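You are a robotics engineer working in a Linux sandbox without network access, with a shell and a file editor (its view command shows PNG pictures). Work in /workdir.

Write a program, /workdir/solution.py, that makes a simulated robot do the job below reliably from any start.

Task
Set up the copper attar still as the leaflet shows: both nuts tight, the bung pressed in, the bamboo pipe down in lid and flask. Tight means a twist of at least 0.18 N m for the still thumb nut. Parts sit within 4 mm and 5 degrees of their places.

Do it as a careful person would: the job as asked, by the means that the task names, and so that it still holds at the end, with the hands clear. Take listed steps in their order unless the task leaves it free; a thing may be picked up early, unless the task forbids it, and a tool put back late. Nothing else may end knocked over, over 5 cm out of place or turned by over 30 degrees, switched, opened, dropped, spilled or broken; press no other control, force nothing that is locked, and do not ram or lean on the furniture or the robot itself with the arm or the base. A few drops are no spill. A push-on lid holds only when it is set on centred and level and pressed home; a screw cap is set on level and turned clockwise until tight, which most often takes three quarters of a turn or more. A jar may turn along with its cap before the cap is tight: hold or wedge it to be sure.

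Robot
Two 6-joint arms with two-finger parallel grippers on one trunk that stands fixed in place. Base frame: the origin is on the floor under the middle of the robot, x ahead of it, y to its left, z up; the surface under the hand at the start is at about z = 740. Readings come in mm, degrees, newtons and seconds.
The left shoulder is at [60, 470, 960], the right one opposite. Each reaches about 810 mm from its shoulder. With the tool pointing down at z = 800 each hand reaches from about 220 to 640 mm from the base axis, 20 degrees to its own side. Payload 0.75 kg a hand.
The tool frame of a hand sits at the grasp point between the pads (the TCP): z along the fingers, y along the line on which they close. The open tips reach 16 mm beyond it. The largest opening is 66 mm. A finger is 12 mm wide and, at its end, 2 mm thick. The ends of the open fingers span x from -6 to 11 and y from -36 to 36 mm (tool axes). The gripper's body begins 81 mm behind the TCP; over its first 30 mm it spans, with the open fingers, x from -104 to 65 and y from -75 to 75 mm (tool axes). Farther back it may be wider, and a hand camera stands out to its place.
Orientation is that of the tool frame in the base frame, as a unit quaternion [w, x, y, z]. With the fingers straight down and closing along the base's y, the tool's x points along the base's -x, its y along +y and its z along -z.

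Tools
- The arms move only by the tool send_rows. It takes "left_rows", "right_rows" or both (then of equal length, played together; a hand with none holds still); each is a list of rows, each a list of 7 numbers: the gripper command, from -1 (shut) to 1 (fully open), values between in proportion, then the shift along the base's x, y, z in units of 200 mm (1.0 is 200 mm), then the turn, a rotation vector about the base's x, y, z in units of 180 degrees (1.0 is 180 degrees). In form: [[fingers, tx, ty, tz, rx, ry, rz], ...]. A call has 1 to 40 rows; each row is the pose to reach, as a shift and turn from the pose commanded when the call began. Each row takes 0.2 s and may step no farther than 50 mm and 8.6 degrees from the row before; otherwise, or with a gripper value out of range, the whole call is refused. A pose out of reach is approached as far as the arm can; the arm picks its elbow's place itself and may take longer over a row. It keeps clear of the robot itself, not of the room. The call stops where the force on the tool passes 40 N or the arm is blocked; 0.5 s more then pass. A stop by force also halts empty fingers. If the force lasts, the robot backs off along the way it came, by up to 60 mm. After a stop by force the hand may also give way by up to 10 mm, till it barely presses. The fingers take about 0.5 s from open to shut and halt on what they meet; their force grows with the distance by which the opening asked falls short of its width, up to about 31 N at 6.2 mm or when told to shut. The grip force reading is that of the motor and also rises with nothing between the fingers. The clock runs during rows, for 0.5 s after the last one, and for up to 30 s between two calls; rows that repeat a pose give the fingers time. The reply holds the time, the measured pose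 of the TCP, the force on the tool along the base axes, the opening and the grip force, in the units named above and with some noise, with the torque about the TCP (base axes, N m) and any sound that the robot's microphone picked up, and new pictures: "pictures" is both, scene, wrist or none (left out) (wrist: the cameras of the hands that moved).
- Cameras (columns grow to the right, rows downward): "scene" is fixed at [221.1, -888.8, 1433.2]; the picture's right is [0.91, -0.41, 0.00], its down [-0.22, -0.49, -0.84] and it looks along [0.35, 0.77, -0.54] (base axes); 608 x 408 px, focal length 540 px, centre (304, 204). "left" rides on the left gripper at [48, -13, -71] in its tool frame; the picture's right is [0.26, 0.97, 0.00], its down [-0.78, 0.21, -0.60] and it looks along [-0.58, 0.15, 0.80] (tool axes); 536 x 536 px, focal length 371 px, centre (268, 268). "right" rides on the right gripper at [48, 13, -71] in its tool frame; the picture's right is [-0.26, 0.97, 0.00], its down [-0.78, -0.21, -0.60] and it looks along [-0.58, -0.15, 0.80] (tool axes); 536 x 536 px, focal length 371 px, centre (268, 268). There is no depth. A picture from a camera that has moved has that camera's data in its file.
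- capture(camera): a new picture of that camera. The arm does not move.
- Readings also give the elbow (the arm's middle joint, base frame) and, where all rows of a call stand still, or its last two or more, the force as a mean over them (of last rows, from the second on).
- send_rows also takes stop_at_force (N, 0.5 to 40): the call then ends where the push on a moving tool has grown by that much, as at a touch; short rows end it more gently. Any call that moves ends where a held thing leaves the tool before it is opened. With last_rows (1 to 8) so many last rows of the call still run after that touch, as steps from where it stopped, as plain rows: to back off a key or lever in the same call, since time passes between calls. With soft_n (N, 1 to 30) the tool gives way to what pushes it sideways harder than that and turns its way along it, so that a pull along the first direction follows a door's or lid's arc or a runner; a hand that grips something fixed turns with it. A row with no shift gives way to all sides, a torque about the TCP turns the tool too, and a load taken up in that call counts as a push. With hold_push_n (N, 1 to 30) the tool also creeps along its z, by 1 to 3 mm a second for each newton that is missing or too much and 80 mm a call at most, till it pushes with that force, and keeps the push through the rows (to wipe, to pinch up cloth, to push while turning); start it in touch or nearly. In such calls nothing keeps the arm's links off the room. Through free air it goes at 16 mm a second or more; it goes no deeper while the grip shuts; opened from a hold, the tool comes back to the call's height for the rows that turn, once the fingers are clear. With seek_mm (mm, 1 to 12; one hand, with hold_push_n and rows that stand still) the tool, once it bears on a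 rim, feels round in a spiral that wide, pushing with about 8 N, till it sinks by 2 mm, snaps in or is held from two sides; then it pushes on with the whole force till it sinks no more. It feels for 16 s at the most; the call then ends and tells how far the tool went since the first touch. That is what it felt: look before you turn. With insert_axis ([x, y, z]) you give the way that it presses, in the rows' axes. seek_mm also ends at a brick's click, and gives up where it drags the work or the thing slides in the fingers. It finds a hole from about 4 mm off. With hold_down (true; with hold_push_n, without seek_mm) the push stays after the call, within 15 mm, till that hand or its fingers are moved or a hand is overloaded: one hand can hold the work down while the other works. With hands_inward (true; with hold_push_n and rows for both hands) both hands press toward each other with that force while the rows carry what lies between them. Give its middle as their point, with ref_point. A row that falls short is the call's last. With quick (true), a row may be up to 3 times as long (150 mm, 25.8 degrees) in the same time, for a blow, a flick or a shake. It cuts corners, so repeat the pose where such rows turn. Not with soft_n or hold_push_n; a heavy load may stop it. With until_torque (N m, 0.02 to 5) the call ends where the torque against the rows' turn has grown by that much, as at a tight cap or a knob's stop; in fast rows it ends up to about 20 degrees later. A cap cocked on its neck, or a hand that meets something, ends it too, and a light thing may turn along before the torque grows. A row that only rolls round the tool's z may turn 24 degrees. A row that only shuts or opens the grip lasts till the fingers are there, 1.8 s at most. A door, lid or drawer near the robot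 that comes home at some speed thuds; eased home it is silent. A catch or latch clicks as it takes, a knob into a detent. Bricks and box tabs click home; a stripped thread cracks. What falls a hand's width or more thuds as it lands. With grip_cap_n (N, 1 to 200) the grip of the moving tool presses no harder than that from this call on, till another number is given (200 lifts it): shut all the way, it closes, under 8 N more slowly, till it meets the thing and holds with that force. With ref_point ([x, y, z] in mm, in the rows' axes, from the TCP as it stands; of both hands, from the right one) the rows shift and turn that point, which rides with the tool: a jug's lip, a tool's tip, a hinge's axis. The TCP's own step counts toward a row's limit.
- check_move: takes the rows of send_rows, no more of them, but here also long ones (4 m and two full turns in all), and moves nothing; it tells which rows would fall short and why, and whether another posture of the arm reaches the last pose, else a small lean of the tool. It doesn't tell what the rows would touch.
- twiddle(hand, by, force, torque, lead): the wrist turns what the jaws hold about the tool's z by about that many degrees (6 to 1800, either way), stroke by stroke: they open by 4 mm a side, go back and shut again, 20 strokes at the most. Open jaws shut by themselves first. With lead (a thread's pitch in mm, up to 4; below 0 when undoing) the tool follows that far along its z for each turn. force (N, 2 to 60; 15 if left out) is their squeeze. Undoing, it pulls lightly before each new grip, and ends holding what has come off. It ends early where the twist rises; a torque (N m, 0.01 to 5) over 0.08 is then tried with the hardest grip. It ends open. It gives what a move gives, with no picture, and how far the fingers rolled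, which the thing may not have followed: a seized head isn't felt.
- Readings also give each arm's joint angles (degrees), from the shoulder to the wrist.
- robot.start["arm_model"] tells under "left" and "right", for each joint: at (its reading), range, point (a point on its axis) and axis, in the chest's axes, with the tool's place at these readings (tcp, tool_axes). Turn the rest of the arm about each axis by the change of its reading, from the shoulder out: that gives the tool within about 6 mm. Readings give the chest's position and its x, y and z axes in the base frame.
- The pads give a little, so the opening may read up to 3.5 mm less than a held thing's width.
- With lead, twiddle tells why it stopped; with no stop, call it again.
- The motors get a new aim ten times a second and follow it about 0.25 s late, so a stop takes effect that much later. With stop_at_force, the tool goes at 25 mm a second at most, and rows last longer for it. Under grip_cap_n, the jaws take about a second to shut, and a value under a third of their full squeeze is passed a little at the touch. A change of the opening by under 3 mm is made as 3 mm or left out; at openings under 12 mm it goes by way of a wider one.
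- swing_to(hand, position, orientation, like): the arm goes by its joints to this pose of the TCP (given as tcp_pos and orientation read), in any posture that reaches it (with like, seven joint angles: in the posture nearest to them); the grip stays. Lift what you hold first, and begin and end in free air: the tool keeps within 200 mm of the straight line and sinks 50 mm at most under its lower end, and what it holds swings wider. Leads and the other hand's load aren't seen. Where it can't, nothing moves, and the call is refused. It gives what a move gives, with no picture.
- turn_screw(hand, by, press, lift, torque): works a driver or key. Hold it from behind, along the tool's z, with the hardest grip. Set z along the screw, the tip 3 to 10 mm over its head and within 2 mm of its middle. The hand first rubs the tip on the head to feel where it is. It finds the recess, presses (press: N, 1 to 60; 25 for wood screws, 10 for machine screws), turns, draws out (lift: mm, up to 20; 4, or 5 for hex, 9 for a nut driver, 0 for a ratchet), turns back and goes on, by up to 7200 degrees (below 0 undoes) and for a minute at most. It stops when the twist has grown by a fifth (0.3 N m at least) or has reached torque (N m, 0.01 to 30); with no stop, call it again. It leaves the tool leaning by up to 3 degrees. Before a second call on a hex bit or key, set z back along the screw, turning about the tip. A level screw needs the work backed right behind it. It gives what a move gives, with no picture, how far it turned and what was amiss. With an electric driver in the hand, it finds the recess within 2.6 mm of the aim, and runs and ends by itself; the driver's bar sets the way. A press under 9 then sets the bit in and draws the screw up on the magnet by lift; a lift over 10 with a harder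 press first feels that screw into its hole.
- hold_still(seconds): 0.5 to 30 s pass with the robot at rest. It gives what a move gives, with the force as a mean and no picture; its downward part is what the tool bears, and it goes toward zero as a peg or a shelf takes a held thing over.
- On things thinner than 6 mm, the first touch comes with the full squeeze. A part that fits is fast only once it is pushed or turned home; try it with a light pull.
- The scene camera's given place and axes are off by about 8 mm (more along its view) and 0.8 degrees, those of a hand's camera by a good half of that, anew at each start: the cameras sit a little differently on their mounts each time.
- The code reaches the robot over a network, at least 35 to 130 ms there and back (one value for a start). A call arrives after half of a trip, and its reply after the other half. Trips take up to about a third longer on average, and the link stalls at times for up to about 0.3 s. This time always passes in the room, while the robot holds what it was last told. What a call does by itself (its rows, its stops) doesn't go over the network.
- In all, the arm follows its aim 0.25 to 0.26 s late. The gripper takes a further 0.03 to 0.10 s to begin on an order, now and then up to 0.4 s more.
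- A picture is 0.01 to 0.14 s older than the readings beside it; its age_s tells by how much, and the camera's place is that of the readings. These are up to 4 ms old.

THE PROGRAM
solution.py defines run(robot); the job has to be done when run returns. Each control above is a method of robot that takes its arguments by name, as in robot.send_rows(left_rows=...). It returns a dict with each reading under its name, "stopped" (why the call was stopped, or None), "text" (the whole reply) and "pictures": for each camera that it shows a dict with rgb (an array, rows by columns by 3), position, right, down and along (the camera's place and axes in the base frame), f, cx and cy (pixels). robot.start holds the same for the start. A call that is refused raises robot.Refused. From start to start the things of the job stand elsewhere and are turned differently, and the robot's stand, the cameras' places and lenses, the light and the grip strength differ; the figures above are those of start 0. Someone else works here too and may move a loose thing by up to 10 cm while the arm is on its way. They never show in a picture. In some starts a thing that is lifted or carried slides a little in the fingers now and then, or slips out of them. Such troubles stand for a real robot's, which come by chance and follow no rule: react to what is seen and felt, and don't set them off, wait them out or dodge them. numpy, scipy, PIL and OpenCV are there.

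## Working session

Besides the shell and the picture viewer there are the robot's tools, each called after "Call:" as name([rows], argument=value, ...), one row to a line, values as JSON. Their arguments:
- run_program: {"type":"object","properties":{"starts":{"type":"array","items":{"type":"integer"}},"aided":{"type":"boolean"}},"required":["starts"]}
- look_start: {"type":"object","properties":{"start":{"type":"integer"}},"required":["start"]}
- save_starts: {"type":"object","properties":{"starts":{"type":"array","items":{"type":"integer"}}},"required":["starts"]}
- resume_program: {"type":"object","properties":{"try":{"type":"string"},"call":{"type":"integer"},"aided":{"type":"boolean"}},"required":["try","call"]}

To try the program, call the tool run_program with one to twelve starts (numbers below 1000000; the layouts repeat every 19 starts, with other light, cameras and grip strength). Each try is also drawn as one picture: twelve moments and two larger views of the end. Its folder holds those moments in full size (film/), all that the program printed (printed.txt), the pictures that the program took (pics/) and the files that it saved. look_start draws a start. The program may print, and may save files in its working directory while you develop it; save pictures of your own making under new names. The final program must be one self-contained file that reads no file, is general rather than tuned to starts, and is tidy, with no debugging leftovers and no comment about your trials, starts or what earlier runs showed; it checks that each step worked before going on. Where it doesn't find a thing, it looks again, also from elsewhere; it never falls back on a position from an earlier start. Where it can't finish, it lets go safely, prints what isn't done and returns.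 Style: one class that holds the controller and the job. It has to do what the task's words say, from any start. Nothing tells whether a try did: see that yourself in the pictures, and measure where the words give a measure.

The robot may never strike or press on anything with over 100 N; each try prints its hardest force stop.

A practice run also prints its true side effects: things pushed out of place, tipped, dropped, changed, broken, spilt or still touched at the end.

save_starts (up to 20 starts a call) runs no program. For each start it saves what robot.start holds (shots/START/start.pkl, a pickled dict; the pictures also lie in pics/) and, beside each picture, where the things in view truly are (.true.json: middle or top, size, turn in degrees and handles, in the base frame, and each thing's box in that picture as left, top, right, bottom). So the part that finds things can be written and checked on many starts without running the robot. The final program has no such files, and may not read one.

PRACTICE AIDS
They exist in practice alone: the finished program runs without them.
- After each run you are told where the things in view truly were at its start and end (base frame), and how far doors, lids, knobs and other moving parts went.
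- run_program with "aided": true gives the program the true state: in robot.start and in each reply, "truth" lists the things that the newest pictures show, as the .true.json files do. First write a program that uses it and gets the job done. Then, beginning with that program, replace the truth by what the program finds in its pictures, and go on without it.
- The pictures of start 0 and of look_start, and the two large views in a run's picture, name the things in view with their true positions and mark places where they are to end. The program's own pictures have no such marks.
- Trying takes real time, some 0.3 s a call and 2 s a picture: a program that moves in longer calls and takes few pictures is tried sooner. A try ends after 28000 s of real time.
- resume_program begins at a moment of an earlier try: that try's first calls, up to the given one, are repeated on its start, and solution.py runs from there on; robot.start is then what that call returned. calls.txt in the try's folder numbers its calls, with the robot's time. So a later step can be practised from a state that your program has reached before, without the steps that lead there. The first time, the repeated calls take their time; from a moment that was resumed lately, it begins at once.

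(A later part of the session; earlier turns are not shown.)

```bash
cd /workdir; sed -n '/saved insta_ring/,/saved insta_lid/p' runs/047_start8/dev.txt | sed -E 's/ +/ /g' | cut -c1-260; grep -o "SOUND.*" runs/047_start*/dev.txt | cut -c1-90; echo; sed -n '/saved centr/,/saved insta_tub/p' runs/047_start11/dev.txt | sed -E 's/ +/ /g' | cut -c1-520
```

```text
== saved insta_ring call 308 t=622 cpu 147
 misfit 176.5 z-148.6 t0.2
 close#314 nut 1 True 0.93
 plan nut 1 left cost 8.9 tilt 9 w 25.5 at (377,56,748) lean 0 via(238,80)
 confirm#317 0.90 33.0/0.8 16.6/0.8 10.0/0.5 7.2/0.7 5.8/1.1 | confirm#323 0.87 2.5/1.5 1.1/0.9 0.7/1.0 -1.6/3.2 -1.3/1.4 -1.6/0.9 | gap 24.7
 nut 1 [0.82, 0.81] hold#333 (0.9,0.0,-1.6,0.1,0.3,-0.0)
 22.4/0.7 9.8/0.8 5.4/1.3 3.9/1.5 3.5/1.4 | -2.0/1.2 -4.6/1.0 | SOUND#344 thud, thud
 plan ring left cost 13.8 tilt 16 w 10.8 at (333,27,740) lean 0 
 confirm#348 0.74 32.4/1.4 17.0/0.7 9.4/0.5 5.9/1.4 | confirm#353 0.88 3.0/0.6 2.3/0.3 0.3/0.9 | gap 9.1
 pot [0.79, 0.74] ring [0.94, 0.91] hold#366 (0.1,-0.1,0.1,0.4,-0.2,-0.4)
 28.5/2.4 22.0/2.3 21.9/2.2 14.2/0.6 | pot [0.78, 0.79] ring [0.96, 0.94] hold#372 (0.1,-0.2,-0.1,0.4,-0.3,-0.5)
 8.9/1.0 8.8/1.0 8.9/0.3 | 7.4/0.7 2.7/1.4 2.3/1.5 2.1/2.1 3.1/1.1 | pot [0.81, 0.81] ring [0.93, 0.93] hold#382 (-0.0,-0.2,-0.1,0.2,-0.0,-1.1)
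 misfit 1.5 z2.9 t0.9
 pot [0.59, 0.69] ring [0.52, 0.82] misfit 1.5 z1.0 t0.7
 inspect#391 0.85 True

== saved insta_lid call 391 t=795 cpu 194
runs/047_start0/dev.txt:SOUND#1176 snap
runs/047_start1/dev.txt:SOUND#1146 snap
runs/047_start11/dev.txt:SOUND#1045 snap
runs/047_start15/dev.txt:SOUND#1280 snap
runs/047_start24/dev.txt:SOUND#977 snap
runs/047_start3/dev.txt:SOUND#1059 snap
runs/047_start31/dev.txt:SOUND#1182 snap
runs/047_start37/dev.txt:SOUND#411 thud, thud
runs/047_start37/dev.txt:SOUND#594 thud
runs/047_start4/dev.txt:SOUND#1079 snap
runs/047_start8/dev.txt:SOUND#344 thud, thud

== saved centr_pot call 822 t=1759 cpu 275
 stove [0.89, 0.86] lid [0.86, 0.83] lid [0.92, 0.89] nut 1 [0.86, 0.89] nut 2 [0.83, 0.82] pot [-0. -3.5] [ 0.2 -2.5]
 misfit 4.6 z0.7 t0.4
 plan lid left cost 3.0 tilt 16 w 26 at (438,29,897) lean 0 
 confirm#834 0.96 32.4/3.6 16.5/0.0 10.8/0.4 8.2/1.0 6.6/1.2 | confirm#840 0.95 4.2/1.3 1.2/0.6 0.1/0.7 | 0.3/1.5 0.4/4.5 0.9/5.4 1.3/3.5 0.3/0.7 0.2/3.7 0.7/4.2 3.6/4.4 5.3/1.3 5.3/1.2 5.7/1.8 4.1/1.0 | 2.1/5.6 0.3/4.7 0.4/4.9 2.2/7.8 2.1/8.5 2.2/6.6 2.2/6.6 2.2/6.6 2.2/6.6 2.2/6.6 2.1/6.8 2.1/6.8 2.1/6.8 2.1/6.8 2.1/6.8 2.1/6.8 2.2/7.0 2.2/7.1 2.2/7.2 2.2/7.5 2.2/7.5 2.2/7.5 |Setback: the left arm stopped: stopped in row 2 (left hand): the force on the tool passed its limit at 40 N (the readings are from after th
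 stove [0.89, 0.86] lid [0.81, 0.79] lid [0.89, 0.86] nut 1 [0.36, 0.84] nut 2 [0.56, 0.86] pot [-0.8 -3.3] [-0.6 -2. ]
 misfit 3.8 z0.9 t0.3

== saved insta_tub call 892 t=1882 cpu 297
```

```bash
cd /workdir; for s in 4 1 0 3 11 31 15 24; do echo "=== $s"; sed -n '/saved clamp/,/saved centr/p' runs/047_start$s/dev.txt | sed -E 's/ +/ /g; s/ [-0-9.]+\/[0-9.]+(![0-9]+)?//g; s/\[[^]]*\]//g; s/end#[0-9]+ ([0-9.]+) +[0-9.]+/<\1>/; s/nut [12]//g; s/\|//g; s/ +/ /g' | grep -vE "<([0-4]\.[0-9]+|5\.[0-5][0-9])>" | tr '\n' ' ' | sed -E 's/ +/ /g' | cut -c1-900; echo; done
```

```text
=== 4
== saved clamp_lid call 561 t=1203 cpu 319 0.11 0.11 0.09 0.11 0.10 0.11 <5.67> 0.08 0.10 0.06 0.10 0.10 0.12 <5.90> 0.13 0.08 0.12 0.24 0.34 <6.11> 0.44 <6.15> 0.14 0.08 0.05 0.07 0.10 0.07 0.05 0.11 0.07 0.11 0.12 0.06 0.10 0.09 0.10 0.12 0.12 0.08 <5.76> 0.15 0.13 0.15 0.24 <5.93> 0.29 <5.97> 0.29 <6.01> 0.30 <6.06> stove lid lid misfit 0.1 z-0.1 t0.0 misfit 0.7 z0.1 t0.0 == saved centr_pot call 854 t=1873 cpu 351 

=== 1
== saved clamp_lid call 594 t=1213 cpu 290 0.14 0.10 0.07 0.11 0.13 <5.64> 0.10 0.10 0.13 0.09 0.09 <5.83> 0.12 0.11 0.07 0.16 0.08 <6.03> 0.17 0.19 0.29 <6.15> 0.38 <6.19> 0.44 <6.24> 0.14 0.19 0.10 0.12 0.10 0.15 0.09 0.11 0.10 0.13 0.09 0.10 0.12 0.13 0.14 0.14 0.17 0.09 0.12 <5.78> 0.14 0.13 0.17 0.19 0.20 0.26 <6.03> 0.33 <6.07> 0.48 <6.11> stove lid lid misfit 1.1 z-0.3 t0.4 misfit 1.6 z0.2 t0.6 == saved centr_pot call 926 t=1945 cpu 318 

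=== 0
== saved clamp_lid call 490 t=970 cpu 238 Setback: the isn't in the fingers. stove lid lid pot misfit 7.4 z0.5 t0.3 plan lid left cost 4.6 tilt 26 w 26 at (545,96,897) lean 0 confirm#656 0.96 confirm#662 0.97 stove lid lid pot misfit 1.0 z0.7 t0.1 0.12 0.12 0.09 <5.65> 0.12 0.12 0.12 <5.78> 0.07 0.11 0.14 <5.90> 0.11 0.13 0.09 <6.03> 0.10 0.15 0.21 <6.15> 0.24Setback: the isn't in the fingers. stove lid lid pot misfit 5.2 z0.9 t0.6 plan lid left cost 4.8 tilt 26 w 26 at (556,97,897) lean 1 confirm#812 0.95 confirm#817 0.98 stove lid lid pot misfit 3.2 z1.0 t0.7 0.31 <6.24> 0.42 <6.28> 0.14 0.14 0.07 0.09 0.10 0.13 0.09 0.14 0.14 0.08 0.10 0.13 0.14 0.11 0.11 0.14 0.13 0.12 0.17 <5.78> 0.17 0.18 0.13 0.19 0.17 0.24 0.29 <6.07> 0.18 0.34 <6.15> 0.47 <6.19> stove lid lid misfit 1.1 z-0.4 t0.1 misfit 1.6 z-0.0 t0.5 == saved centr_pot call 949 t=1944 cpu 313 

=== 3
== saved clamp_lid call 517 t=1031 cpu 252 Setback: the left arm stopped: stopped in row 3 (left hand): the force on the tool passed its limit at 152 N (the readings are from after the stop); the commanded pose is now the measured one. stove lid lid pot misfit 8.2 z5.5 t25.8 plan lid left cost 4.1 tilt 14 w 26 at (498,152,894) lean 26 confirm#687 0.88 confirm#693 0.87 stove lid lid pot misfit 0.4 z0.9 t0.2 0.11 0.09 0.09 0.14 0.12 0.12 <5.61> 0.12 0.12 0.10 0.09 0.14 0.17 <5.86> 0.14 0.18 0.27 <5.99> 0.23 0.36 <6.07> 0.28 <6.11> 0.16 0.15 0.11 0.14 0.09 0.13 0.13 0.13 0.13 0.09 0.13 0.09 0.15 0.14 0.12 0.15 0.14 0.14 0.16 <5.78> 0.14 0.24 0.15 0.19 0.16 0.27 <6.03> 0.24 0.28 <6.11> 0.43 <6.15> stove lid lid misfit 2.0 z-0.2 t0.6 misfit 2.5 z0.4 t0.6 == saved centr_pot call 897 t=1884 cpu 308 

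=== 11
== saved clamp_lid call 517 t=1044 cpu 243 0.10 0.14 0.11 0.09 0.08 0.12 <5.78> 0.14 0.07 0.12 0.11 0.14 0.16 <6.00> 0.17 0.25 <6.08> 0.23 0.37 <6.17> 0.41 <6.21> 0.12 0.13 0.08 0.12 0.13 0.11 0.14 0.08 0.13 0.12 0.13 0.14 0.14 0.15 0.17 0.11 0.13 0.16 0.14 <5.78> 0.13 0.16 0.19 0.17 0.18 0.21 0.26 <6.07> 0.24 0.35 <6.15> 0.42 <6.19> stove lid lid misfit 1.2 z-0.1 t0.5 misfit 1.2 z-0.0 t0.3 == saved centr_pot call 822 t=1759 cpu 275 

=== 31
== saved clamp_lid call 595 t=1149 cpu 271 0.16 0.11 0.12 0.12 0.13 <5.63> 0.15 0.11 0.10 0.10 0.12 <5.83> 0.16 0.14 0.12 0.17 0.15 <6.04> 0.24 0.31 <6.13> 0.34 <6.17> 0.38 <6.21> 0.13 0.09 0.14 0.15 0.11 0.15 0.16 0.15 0.09 0.12 0.15 0.13 0.15 0.10 0.12 0.13 0.11 0.14 0.13 <5.78> 0.15 0.18 0.17 0.19 0.22 0.32 <6.03> 0.42 <6.07> stove lid lid misfit 0.3 z0.3 t0.0 misfit 0.2 z-0.2 t0.0 == saved centr_pot call 879 t=1803 cpu 305 

=== 15
== saved clamp_lid call 644 t=1272 cpu 279 0.09 0.11 0.13 0.07 0.13 0.13 0.07 0.11 0.11 0.15 0.14 0.10 0.08 0.13 0.11 0.08 0.14 0.12 0.11 <5.78> 0.08 0.13 0.11 0.10 0.06 0.16 0.13 0.16 0.13 0.15 0.19 0.41 <6.28> stove lid lid misfit 2.1 z0.3 t0.5 misfit 1.1 z-0.3 t0.5 == saved centr_pot call 893 t=1847 cpu 308 

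=== 24
== saved clamp_lid call 485 t=906 cpu 215 0.14 0.08 0.13 0.08 <5.69> 0.09 0.06 0.08 0.12 <5.83> 0.12 0.06 0.14 0.13 <5.97> 0.12 0.17 0.23 0.29 <6.11> 0.32 <6.15> 0.43 <6.19> 0.17 0.15 0.17 0.12 0.13 0.16 0.14 0.15 0.15 0.15 0.17 0.14 0.16 0.14 0.16 0.17 0.12 0.16 0.14 <5.78> 0.13 0.20 0.21 0.13 0.25 0.32 <6.03> 0.30 <6.07> 0.20 0.44 <6.15> stove lid lid misfit 3.8 z-0.3 t1.3 misfit 3.4 z-0.7 t0.8 == saved centr_pot call 792 t=1583 cpu 246 
```

```bash
cd /workdir; wc -l src/*.py; cat src/a_math.py src/e_job_data.py
```

```text
  159 src/a_math.py
  203 src/b_parts.py
  187 src/c_pictures.py
   91 src/d_room.py
  126 src/e_job_data.py
  247 src/f_class_move.py
  402 src/g_class_see.py
  354 src/h_class_work.py
  147 src/i_class_job.py
    3 src/z_run.py
 1919 total
"""Sets up the copper attar still with two arms and their hand cameras.

Lengths are in mm and angles in degrees; a pose is a 4x4 matrix in the base frame.
The arms first calibrate themselves on the parts that they see. Each part is then
found by its outline, gripped, measured in the fingers, set in its place and checked.
"""
import contextlib
import itertools
from types import SimpleNamespace as Record

import cv2
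import numpy as np
from scipy.optimize import least_squares
from scipy.spatial.distance import cdist
from scipy.spatial.transform import Rotation

# ---------------------------------------------------------------- poses

X, Y, Z = 0, 1, 2
SAME = np.eye(4)
UP = np.array([0.0, 0.0, 1.0])
TABLE = 740.0


def shift(x=0.0, y=0.0, z=0.0):
    pose = np.eye(4)
    pose[:3, 3] = x, y, z
    return pose


def turn(axis, degrees):
    """A turn about a coordinate axis; an array of angles gives an array of poses."""
    angle = np.radians(degrees)
    pose = np.tile(SAME, np.shape(angle) + (1, 1))
    i, j = (axis + 1) % 3, (axis + 2) % 3
    pose[..., i, i] = pose[..., j, j] = np.cos(angle)
    pose[..., j, i] = np.sin(angle)
    pose[..., i, j] = -np.sin(angle)
    return pose


def motion(six):
    """The pose for a shift and a rotation vector."""
    pose = shift(*six[:3])
    pose[:3, :3] = cv2.Rodrigues(np.radians(six[3:]))[0]
    return pose


def about(point, move):
    """The same move, with its turn made round a point."""
    return shift(*point) @ move @ shift(*np.negative(point))


def rotation_vector(pose):
    return Rotation.from_matrix(pose[..., :3, :3]).as_rotvec(degrees=True)


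def difference(goal, start):
    """The shift and rotation vector, in base axes, that lead from start to goal."""
    return np.r_[goal[:3, 3] - start[:3, 3], rotation_vector(goal @ inverse(start))]


def inverse(pose):
    return np.linalg.inv(pose)


def apply(pose, points):
    return np.asarray(points, float) @ pose[:3, :3].T + pose[:3, 3]


def length(vectors):
    return np.linalg.norm(vectors, axis=-1)


def unit(vectors):
    return vectors / np.maximum(length(vectors), 1e-9)[..., None]


def steps_between(first, last):
    return np.linspace(first, last, abs(last - first) + 1).round().astype(int)


def lean(pose):
    return np.degrees(np.arccos(np.clip(pose[..., 2, 2], -1, 1)))


def heading(pose):
    return np.degrees(np.arctan2(pose[1, 0] - pose[0, 1], pose[0, 0] + pose[1, 1]))


# ---------------------------------------------------------------- the arms

DOWN = turn(Y, 180)
JOINT_AXES = (Z, Y, Y, Z, Y, Z)
UPPER_ARM, ELBOW_OFFSET, FOREARM, HAND = 300.0, 60.0, 300.0, 199.7
LINKS = (SAME, shift(ELBOW_OFFSET, 0, UPPER_ARM), shift(z=FOREARM), SAME, shift(z=HAND), SAME)
JOINT_LOW = np.array([-170, -100, 27, -165, 14, -170])
JOINT_HIGH = np.array([170, 69, 172, 165, 123, 170])
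JOINT_STIFFNESS = np.array([750, 4600, 3960, 1360, 650, 180.0])  # N mm a degree
# How far the readings may be off: the joints' zeros, the arm's foot, the fingers on the wrist.
ARM_ERROR_SPREAD = np.array([1, 1, 1, 3, 3, 3, 4, 4, 1.5, 0.6, 0.6, 0.1, 0.4, 0.3, 0.5, 0.1, 0.2, 0.1])


def shoulder(side):
    return np.array([60.0, 470.0 * side, 960.0])


def joint_frames(side, joints):
    """The frames of the six joints, then that of the tool."""
    frames = [shift(*shoulder(side))]
    for axis, angle, link in zip(JOINT_AXES, joints, LINKS):
        frames.append(frames[-1] @ turn(axis, angle) @ link)
    return frames


def tool_pose(side, joints):
    return joint_frames(side, joints)[-1]


def frame_screws(frame):
    """The motions, as seen at the base's origin, for a mm along and a degree round a frame's axes."""
    axes = frame[:3, :3].T
    return np.vstack([np.c_[axes, 0 * axes], np.radians(np.c_[np.cross(frame[:3, 3], axes), axes])])


def joint_screws(side, joints):
    frames = zip(joint_frames(side, joints), JOINT_AXES)
    return np.array([frame_screws(frame)[3 + axis] for frame, axis in frames])


def joint_angles(side, pose):
    """Elbow-up joint angles for tool poses; the elbow comes out straight beyond reach."""
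    wrist = pose[..., :3, 3] - HAND * pose[..., :3, 2] - shoulder(side)
    upper = np.hypot(UPPER_ARM, ELBOW_OFFSET)
    kink = np.arctan2(ELBOW_OFFSET, UPPER_ARM)
    cosine = (length(wrist) ** 2 - upper ** 2 - FOREARM ** 2) / (2 * upper * FOREARM)
    bend = np.arccos(np.clip(cosine, -1, 1))
    pitch = np.arctan2(length(wrist[..., :2]), wrist[..., 2]) - kink
    pitch = pitch - np.arctan2(FOREARM * np.sin(bend), upper + FOREARM * np.cos(bend))
    arm = np.degrees([np.arctan2(wrist[..., 1], wrist[..., 0]), pitch, bend + kink])
    rest = turn(Y, -arm[1] - arm[2]) @ turn(Z, -arm[0]) @ pose
    twist = np.degrees(np.arctan2(rest[..., 1, 2], rest[..., 0, 2]))
    roll = np.degrees(np.arctan2(rest[..., 2, 1], -rest[..., 2, 0]))
    return np.stack([*arm, twist, lean(rest), roll], axis=-1)


def servo_lag(joints):
    """How far each joint sags under the arm's weight, and how far friction holds it back."""
    lever = np.sin(np.radians([joints[1] + 11.3, joints[1] + joints[2], sum(joints[[1, 2, 4]])]))
    sag = np.array([0, lever @ (0.93, 1.08, 0.42) - 0.5, 0.63, 0, 0.3 * lever[2], 0])
    return sag, np.array([0.25, 0.44 + 0.46 * lever[0], min(0.5, joints[2] / 130), 0.15, 0.15, 0.4])


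def reach_pose(side, swing, radius, height, tilt, yaw):
    """A tool pose in the arm's own terms: swung inward, tilted outward, turned about itself."""
    base = shift(*shoulder(side)[:2]) @ turn(Z, -side * swing) @ shift(radius, 0, height)
    return base @ turn(Y, -tilt) @ turn(Z, side * yaw) @ DOWN


# ---------------------------------------------------------------- the job

# Arm poses, as reach_pose takes them.
PARKED = (-10, 270, 1090, 0, 0)
FACING_WALL = ((0, 540, 1080, 52, 0), (12, 520, 1130, 58, 0), (-12, 520, 1130, 58, 0))
SURVEY = ((0, 520, 1120, 20, -150), (30, 480, 960, 25, -150), (10, 460, 1120, 20, -130),
          (-15, 240, 1080, -15, -60), (10, 260, 1060, -15, 20), (60, 220, 1120, -10, 10),
          (50, 400, 960, 0, -20), (70, 420, 1080, -15, 70), (50, 560, 1040, 40, 120),
          (10, 600, 1100, 35, 150))
LANDMARKS = ("stove", "lid", "pot", "tub", "flask", "basket", "ring")
NUTS = ("nut 1", "nut 2")
KNOB = 11.3 * UP
STANDS_AT = {"pipe": (12,), "nut 1": (0, 10), "nut 2": (0, 10)}

# The share of an outline that has to agree with the pictures.
SEEN, SURE = 0.45, 0.7

# How freely a fit may shift and turn a thing, along and about x, y and z.
SLIDING = np.array([60, 60, 0, 0, 0, 30.0])
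PERCHED = np.array([0, 0, 5, 0, 0, 0.0])
TUMBLING = np.array([20, 20, 10, 40, 40, 40.0])
IN_FINGERS = np.array([2, 0.7, 2, 3, 6, 5.0])
IN_SEAT = np.array([4, 4, 4, 4, 4, 4.0])
ON_STUD = np.array([3, 3, 2, 1, 1, 0.0])
ROCKED = np.array([2, 4, 2, 1, 12, 2.0])
NUDGED = np.array([4, 4, 1, 0.5, 0.5, 2])


def grip(tips, width, on=SAME, spare=7.0, cost=0.0, rake=0.0):
    """A place to hold a part: the height of the fingertips in a frame on it, and its width between them.

    With rake, the hand stays that far to one side, and the farther finger draws the part in.
    """
    return Record(at=on @ shift(0, rake, tips), width=width, opening=width + 2 * (spare + abs(rake)), cost=cost, rake=rake)


PIPE_BAR = shift(z=91.8) @ turn(Y, 10.5)
GRIPS = dict(
    burner=[grip(8, 43.5, spare=5), grip(21.5, 17, cost=2)],
    pot=[grip(82, 15, shift(y=54 * s)) for s in BOTH],
    sieve=[grip(68, 9.6)],
    basket=[grip(45, 19)],
    ring=[grip(1.5, 10.8, shift(y=55.6 * s), spare=5) for s in BOTH],
    lid=[grip(35, 26)],
    nut=[grip(7.5, 25.5, spare=5),
         *(grip(tips, 25.5, turn(X, -skew * s), spare=4, cost=12 + skew, rake=16 * s)
           for s in BOTH for tips, skew in ((10, 2), (11.2, 8), (12.5, 9)))],
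    tub=[grip(tips, 3.2, shift(0, 55.7 * s, 44) @ turn(X, -7.5 * s), cost=tips / 2) for s in BOTH for tips in (0, 9)],
    flask=[grip(98, 29.5, spare=9)],
    bung=[grip(13.5, 34, spare=6)],
    pipe=[grip(-9, 16, PIPE_BAR @ shift(x) @ turn(X, roll) @ turn(Z, flip), 15, x / 10 + abs(roll) / 8)
          for x in (0, 40) for roll in (-40, -20, 0, 20, 40) for flip in (0, 180)])
GRIP_TILTS = np.arange(-70, 71, 5)
GRIP_YAWS = np.arange(0, 360, 10)


def seat(base, at, gate, play, top=None, keys=((0, 0, 0),), short=0.0, proud=0.0, sunk=0.0):
    """Where a part belongs on another.

    Gate and top are heights over that place: at the gate the part's key points thread in, with
    so much play, and below the top it can't come in sideways. It is let go short of the place
    where the fingers can't follow it down; it may stand proud till it is screwed or pressed home,
    or be sunk by its own weight.
    """
    return Record(base=base, at=at, gate=gate, play=play, top=top or gate, keys=np.array(keys, float),
                  short=short, proud=proud, sunk=sunk)


LUGS = np.array([(0, 70 * s, 30) for s in BOTH])
# The leaflet's steps, in their order.
SEATS = {
    "burner": seat("stove", shift(FIRE_X, 0, 15), 4.5, 2, top=80),
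    "pot": seat("stove", shift(FIRE_X - 1.2, 0, 55), 12, 2.5, top=35, keys=LUGS),
    "sieve": seat("pot", shift(z=4), 78, 3, top=110),
    "basket": seat("sieve", shift(z=20.3), 70, 3, top=90),
    "ring": seat("pot", shift(z=93.2), 6.5, 1.4, top=20, short=4.2),
    "lid": seat("pot", shift(z=101.2), 20, 1, keys=[(0, STUD_Y * s, 0) for s in BOTH]),
    "nut 1": seat("pot", shift(0, STUD_Y, 104.2), 17, 1, short=6.5, proud=9),
    "nut 2": seat("pot", shift(0, -STUD_Y, 104.2), 17, 1, short=6.5, proud=9),
    "tub": seat("stove", shift(TUB_X + 1.2, 0, 14), 7, 2),
    "flask": seat("tub", shift(1.2, 0, 4), 6.5, 2, top=60),
    "bung": seat("flask", shift(z=113.2), 12, 1, proud=6),
    "pipe": seat("bung", shift(0.7, 0, 2) @ turn(Y, -0.7), 22, 1.6, keys=[(LEG_X, 0, 0), (-LEG_X, 0, 56)], sunk=4.5)}
# The bung has no stop for the pipe, which stays level only if spout and bung are this far apart.
SPAN = 2 * LEG_X + 4
# Parts that shift as one once they are in place.
STACKS = (("pot", "sieve", "basket", "ring", *NUTS), ("flask", "bung"))
HOVER, CRUISING = 20, TABLE + 155
ATTEMPTS = 6
PRESS_FORCE = 32
FINGERTIPS = np.array([(3, 15 * s, 14) for s in BOTH])
HANGING = turn(Y, -0.8) @ DOWN @ shift(-3, 0, -13)  # the tool, with its wrist plumb over its pads
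PITCH, TIGHT = 1.0, 0.18
EASY_TURNS, MOST_TURNS = 5, 14
STROKE_STEP, NUT_OPENING, NUT_SQUEEZE = 5, 34, 18


def grasps_of(name):
    """Every way to hold a part, by grip, tilt and yaw: the tool's pose on the part, and a cost."""
    alone, shape = shift(500, 0, TABLE + 300), shape_of(name)
    maps = height_maps([Record(shape=shape, pose=alone)] * (name != "pipe"))
    yaws = GRIP_YAWS[:1] if shape.period == 360 else GRIP_YAWS
    poses, costs = [], []
    for hold, tilt in itertools.product(GRIPS[name.split()[0]], GRIP_TILTS):
        slant = np.radians(min(abs(tilt), 60))
        pad = shift(z=3 * np.cos(slant) + 5.5 * np.sin(slant))
        poses.append(turn(Z, yaws) @ hold.at @ pad @ turn(Y, -tilt) @ HANGING)
        costs.append(hold.cost + crowding(maps, alone @ poses[-1], body_points(0), hold.opening))
    layout = (-1, len(GRIP_TILTS), len(yaws))
    return np.reshape(poses, layout + (4, 4)), np.reshape(costs, layout)


def crowding(maps, poses, body, opening):
    """A cost for how near the hand comes to things at each pose."""
    for_body = {-2: np.inf, 0: 30, 2: 10, 4: 4, 6: 1.5, 10: 0.5, 16: 0}
    for_fingers = {-2: np.inf, 0: 8, 2: 3, 4: 1, 6: 0.4, 10: 0.1, 16: 0}
    margins = zip(clearance(maps, carried(poses, body)), clearance(maps, carried(poses, finger_points(opening)), False))
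    return np.array([for_body[a] + for_fingers[b] for a, b in margins])


def best_by_symmetry(costs, period):
    """For each grasp, the least cost among those that the part's symmetry makes the same."""
    step = max(period // 10, 1)
    return np.min([np.roll(costs, k, axis=-1) for k in range(0, len(GRIP_YAWS), step)], axis=0)
```

```bash
cd /workdir; cat src/f_class_move.py
```

```text
class StillBuilder:
    """Moves the arms, keeps track of the parts and puts the still together."""

    def __init__(self, robot):
        self.robot = robot
        self.reply = robot.start
        self.arms = [
            Record(name=name, side=side, body=body_points(side), error=np.zeros(18), foot=SAME, tip=SAME,
                   nominal=None, mount=None, lens=None, window=None, grey=None,
                   command=None, aim=None, slack=np.zeros(6), trim=np.zeros(6), drag=3.0, in_step=False,
                   parked=True, opening=66.0, held=None, in_hand=None, plan=None)
            for name, side in (("left", 1), ("right", -1))]
        self.things = {}
        self.built = ["stove"]
        self.searches = 0
        self.threads = {name: Record(turns=0.0, torques=[]) for name in NUTS}

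    # ------------------------------------------------------------ moving

    def other(self, arm):
        return self.arms[arm is self.arms[0]]

    def reading(self, arm, what):
        return np.array(self.reply[f"{arm.name}_{what}"])

    def read_pose(self, arm):
        pose = shift(*self.reading(arm, "tcp_pos"))
        pose[:3, :3] = Rotation.from_quat(self.reading(arm, "orientation")[[1, 2, 3, 0]]).as_matrix()
        return pose

    def joints(self, arm):
        return joint_angles(arm.side, self.read_pose(arm))

    def tool(self, arm, joints=None):
        """Where the tool truly is at these joint readings (by default: now)."""
        joints = self.joints(arm) if joints is None else joints
        return arm.foot @ tool_pose(arm.side, joints + arm.error[:6]) @ arm.tip

    @staticmethod
    def solve(arm, poses):
        """The joint readings at which the tool truly has these poses."""
        return joint_angles(arm.side, inverse(arm.foot) @ poses @ inverse(arm.tip)) - arm.error[:6]

    def swing(self, arm, joints):
        """An absolute move through free air, after which the commanded pose is known."""
        pose = tool_pose(arm.side, joints)
        orientation = Rotation.from_matrix(pose[:3, :3]).as_quat()[[3, 0, 1, 2]]
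        self.reply = self.robot.swing_to(hand=arm.name, position=pose[:3, 3].tolist(),
                                         orientation=orientation.tolist())
        arm.command, arm.aim, arm.in_step = pose, self.joints(arm), True
        arm.trim = np.zeros(6)

    def lose_step(self, arm):
        """Goes on from where the arm has come to rest, after a call that has ended by itself."""
        arm.aim, arm.trim, arm.in_step = self.joints(arm), np.zeros(6), False
        arm.command, arm.slack = tool_pose(arm.side, arm.aim - servo_lag(arm.aim)[0]), np.zeros(6)

    def send(self, arm, commands, **options):
        """Plays commanded poses as rows."""
        poses = [arm.command]
        for command in commands:
            poses += self.between(poses[-1], command, 40)
        for first in range(1, len(poses), 20):
            batch = poses[first:first + 20]
            steps = [difference(pose, arm.command) / np.repeat([200, 180], 3) for pose in batch]
            rows = [[float(np.clip(arm.opening / 33 - 1, -1, 1)), *step.tolist()] for step in steps]
            self.reply = self.robot.send_rows(**{f"{arm.name}_rows": rows}, **options)
            arm.command = batch[-1]
            if arm.held:
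                self.things[arm.held].pose = self.tool(arm) @ arm.in_hand
            if self.reply["stopped"] or "out of reach" in self.reply["text"]:
                reason = self.reply["stopped"] or "out of reach"
                self.lose_step(arm)
                arm.held = None if "left the tool" in reason else arm.held
                raise RuntimeError(f"the {arm.name} arm stopped: {reason}")

    def follow(self, arm, path, rest=1, **options):
        """Goes through joint readings, a row for each, allowing for sag and friction."""
        commands = []
        for joints in path:
            arm.slack = np.clip(arm.slack + (joints - arm.aim) / 0.6, -1, 1)
            arm.aim = joints
            sag, friction = servo_lag(joints)
            commands.append(tool_pose(arm.side, joints - sag + friction * arm.slack + arm.trim))
        self.send(arm, commands + commands[-1:] * rest, **options)

    @staticmethod
    def between(start, goal, pace):
        """Poses on the straight way to the goal, at most pace mm or a fifth as many degrees apart."""
        way = difference(goal, start)
        count = int(max(length(way[:3]), 5 * length(way[3:])) / pace) + 1
        return [about(start[:3, 3], motion(way * (k + 1) / count)) @ start for k in range(count)]

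    def glide(self, arm, goal, pace=8, **options):
        """Moves the tool along a straight line, as far as the joints allow."""
        poses = np.array(self.between(self.tool(arm, arm.aim), goal, pace))
        self.follow(arm, np.clip(self.solve(arm, poses), JOINT_LOW - 2, JOINT_HIGH + 2), **options)

    def rise(self, arm, by, pace=6):
        self.glide(arm, shift(z=by) @ self.tool(arm, arm.aim), pace)

    def steer(self, arm, goal, keys):
        """Trims the joints towards a pose. The large joints move in jerks, so the wrist does the fine work."""
        joints = self.joints(arm)
        error, screws = self.solve(arm, goal) - joints, joint_screws(arm.side, joints + arm.error[:6])
        sideways = [(screws[:, :3] + np.cross(screws[:, 3:], key))[:, :2] for key in apply(goal, keys)]
        effect = np.hstack([*sideways, 20 * screws[:, 3:]]).T
        reaches = [length((apply(pose, -HAND * UP) - shoulder(arm.side))[:2]) for pose in (goal, self.tool(arm))]
        change = error * np.repeat([abs(error[0]) > 0.2, np.ptp(reaches) > 2.5, 0], [1, 2, 3])
        change[3:] = np.linalg.lstsq(effect[:, 3:], effect @ (error - change), rcond=None)[0]
        arm.slack = np.where(change * arm.slack < -0.05, 0.2 * np.sign(change), arm.slack)
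        arm.trim = np.clip(arm.trim + np.repeat([0.7, 0.5], 3) * change, -4, 4)

    def lower(self, arm, goal, end, keys, within=np.inf, under=2.5, past=-np.inf):
        """Lowers the tool to a height over a pose, or till it is borne; tells the height that it reached.

        On the way it steers its key points to within this distance of their plumb lines. Where it
        overshoots by more than under, it comes back up, unless it is past the given height.
        """
        def offsets(joints=None):
            return apply(self.tool(arm, joints), keys) - apply(goal, keys)

        aimed, height, behind = offsets(arm.aim)[:, Z].mean(), offsets()[:, Z].mean(), 0.0
        for count in range(22):
            if -under < height - end < 0.8 and length(offsets()[:, :2]).max() < within + 0.05 * count:
                break
            if count and np.isfinite(within):
                self.steer(arm, shift(z=height) @ goal, keys)
            step = np.clip(min(height - end, max(0.6 * (height - end), 1.5)), -5, 3 if behind else 16 if count else 6)
            step *= not -under < step < 0.8
            aimed -= step
            self.glide(arm, shift(z=aimed) @ goal, 4)
            before, height = height, offsets()[:, Z].mean()
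            behind = behind + step - (before - height) if before - height < 0.6 * step and step > 0 else 0.0
            push = self.reading(arm, "wrist_force")[Z] - arm.drag
            DEBUG and print(" %.1f/%.1f%s" % (height, length(offsets()[:, :2]).max(), "!%d" % push if push > 1.5 else ""), end="")
            if height < past or behind > 12 or push > (2.5 if behind > 3 else 10):
                break
            if step > 5 and not behind and not arm.held:
                arm.drag += 0.3 * push
            if count > 2 and length(offsets()[:, :2].mean(axis=0)) > 15:
                raise RuntimeError(f"the {arm.name} hand is held off its way")
        DEBUG and print(" |", end="")
        return height

    def feel_for_hole(self, arm):
        """Lets the robot move the held part round on the rim that bears it, till it sinks in."""
        with contextlib.suppress(RuntimeError):
            self.send(arm, [arm.command] * 5, hold_push_n=3, seek_mm=5, insert_axis=[0, 0, -1])
        self.lose_step(arm)

    def press(self, arm, force):
        """Bears straight down, ever harder, and eases off again; tells whether something snapped in.

        Each joint is told to go as far ahead as its spring needs for a plumb force.
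        """
        screws = joint_screws(arm.side, self.joints(arm) + arm.error[:6])
        sinking = -(screws[:, :3] + np.cross(screws[:, 3:], apply(self.tool(arm), FINGERTIPS).mean(axis=0)))[:, Z]
        ahead = np.degrees(sinking) / JOINT_STIFFNESS
        arm.aim, arm.slack = self.joints(arm), np.clip(sinking, -1, 1)
        snapped = False
        for newtons in np.linspace(5, force, 9):
            arm.trim = newtons * ahead
            self.follow(arm, [arm.aim], rest=3)
            DEBUG and print("   press %.0f" % newtons, np.round(self.tool(arm)[:3, 3] - self.tool(arm, arm.aim)[:3, 3], 1), self.reading(arm, "mean force"), self.reading(arm, "finger_gap"))
            if snapped or length(self.reading(arm, "wrist_force")) > 35:
                break
            snapped = "snap" in self.reply.get("heard", "")
        for share in (0.7, 0.5, 0.0):
            arm.trim = share * arm.trim
            self.follow(arm, [arm.aim])
        return snapped

    def set_fingers(self, arm, opening):
        arm.opening = opening
        self.send(arm, [arm.command] * 3)

    def limbs(self, arm):
        """The arm as things, which block views and ways."""
        tool, gap = self.tool(arm), self.reading(arm, "finger_gap")
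        return [Record(shape=FOREARM_SHAPE, pose=joint_frames(arm.side, self.joints(arm))[3]),
                Record(shape=HAND_SHAPE, pose=tool),
                *(Record(shape=FINGER_SHAPE, pose=tool @ turn(Z, angle) @ shift(y=gap / 2)) for angle in (0, 180))]

    def free_room(self, *left_out, beside=None):
        """Height maps of the table, without some things and with a wide berth round an arm."""
        things = [thing for name, thing in self.things.items() if name not in left_out]
        if beside and not beside.parked:
            things += [Record(shape=limb.shape, pose=shift(x, y) @ limb.pose)
                       for limb in self.limbs(beside)[:2] for x in (-20, 20) for y in (-20, 20)]
        return height_maps(things)

    def hand_clearance(self, arm, maps, poses, joints):
        """How clear the hand, its load and the forearm stay at each pose."""
        points = [arm.body, finger_points(self.reading(arm, "finger_gap") if arm.held else 66)]
        if arm.held:
            points.append(apply(arm.in_hand, self.things[arm.held].shape.points[::4]))
        return clearance(maps, np.hstack([carried(poses, np.vstack(points)), forearm_points(poses, joints)]))

    def raised(self, arm, joints, height):
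        """The posture with the tool lifted to a height, and drawn in where the arm is too short."""
        pose = self.tool(arm, joints)
        pose[Z, 3] = max(pose[Z, 3], height)
        inward = -turn(Z, joints[0])[:3, X]
        while self.solve(arm, pose)[2] < min(JOINT_LOW[2], joints[2] - 0.1):
            pose = shift(*inward * 3) @ pose
        return np.clip(self.solve(arm, pose), JOINT_LOW - 2, JOINT_HIGH + 2)

    def route(self, arm, goal, height, pace):
        """Joint readings, a row apart, that lead up to a height, across and down to the goal."""
        stops = np.array([arm.aim, self.raised(arm, arm.aim, height), self.raised(arm, goal, height), goal])
        path = []
        for start, end in zip(stops, stops[1:]):
            way = difference(self.tool(arm, end), self.tool(arm, start))
            extent = max(length(way[:3]), 5 * length(way[3:]), 4 * abs(end - start).max())
            even = np.linspace(0, 1, 2 + int(1.3 * extent / pace))[1:, None]
            path += list(start + (end - start) * (even - 0.05 * np.sin(2 * np.pi * even)))

    def travel(self, arm, goal, alone=True):
        """Takes the hand to a pose by the lowest route that keeps clear of things."""
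        if alone and not self.other(arm).held:
            self.park(self.other(arm))
        arm.parked = False
        if not arm.in_step:
            self.rise(arm, 50)
            self.swing(arm, arm.aim)
        maps, routes = self.free_room(arm.held, beside=self.other(arm)), []
        joints = np.clip(self.solve(arm, goal), JOINT_LOW - 2, JOINT_HIGH + 2)
        hanging = self.tool(arm)[Z, 3] - self.things[arm.held].pose[Z, 3] if arm.held else 0
        lowest = CRUISING + hanging if length((goal - self.tool(arm))[:2, 3]) > 60 else TABLE
        for height in np.arange(lowest, TABLE + 420, 40):
            path = np.vstack([arm.aim, self.route(arm, joints, height, 12)])
            kept = self.hand_clearance(arm, maps, np.array([self.tool(arm, q) for q in path]), path)
            steps = np.arange(len(kept))
            wanted = np.minimum(np.minimum(kept[0] + steps, kept[-1] + steps[::-1]) - 2, MARGINS[-1])
            routes.append((np.maximum(wanted - kept, 0).sum(), height))
            if routes[-1][0] == 0:
                break
        arm.trim = np.zeros(6)
        self.follow(arm, self.route(arm, joints, min(routes)[1], 24 if arm.held else 38))

    def park(self, arm):
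        if not arm.parked:
            self.travel(arm, reach_pose(arm.side, *PARKED), alone=False)
            arm.parked = True
```

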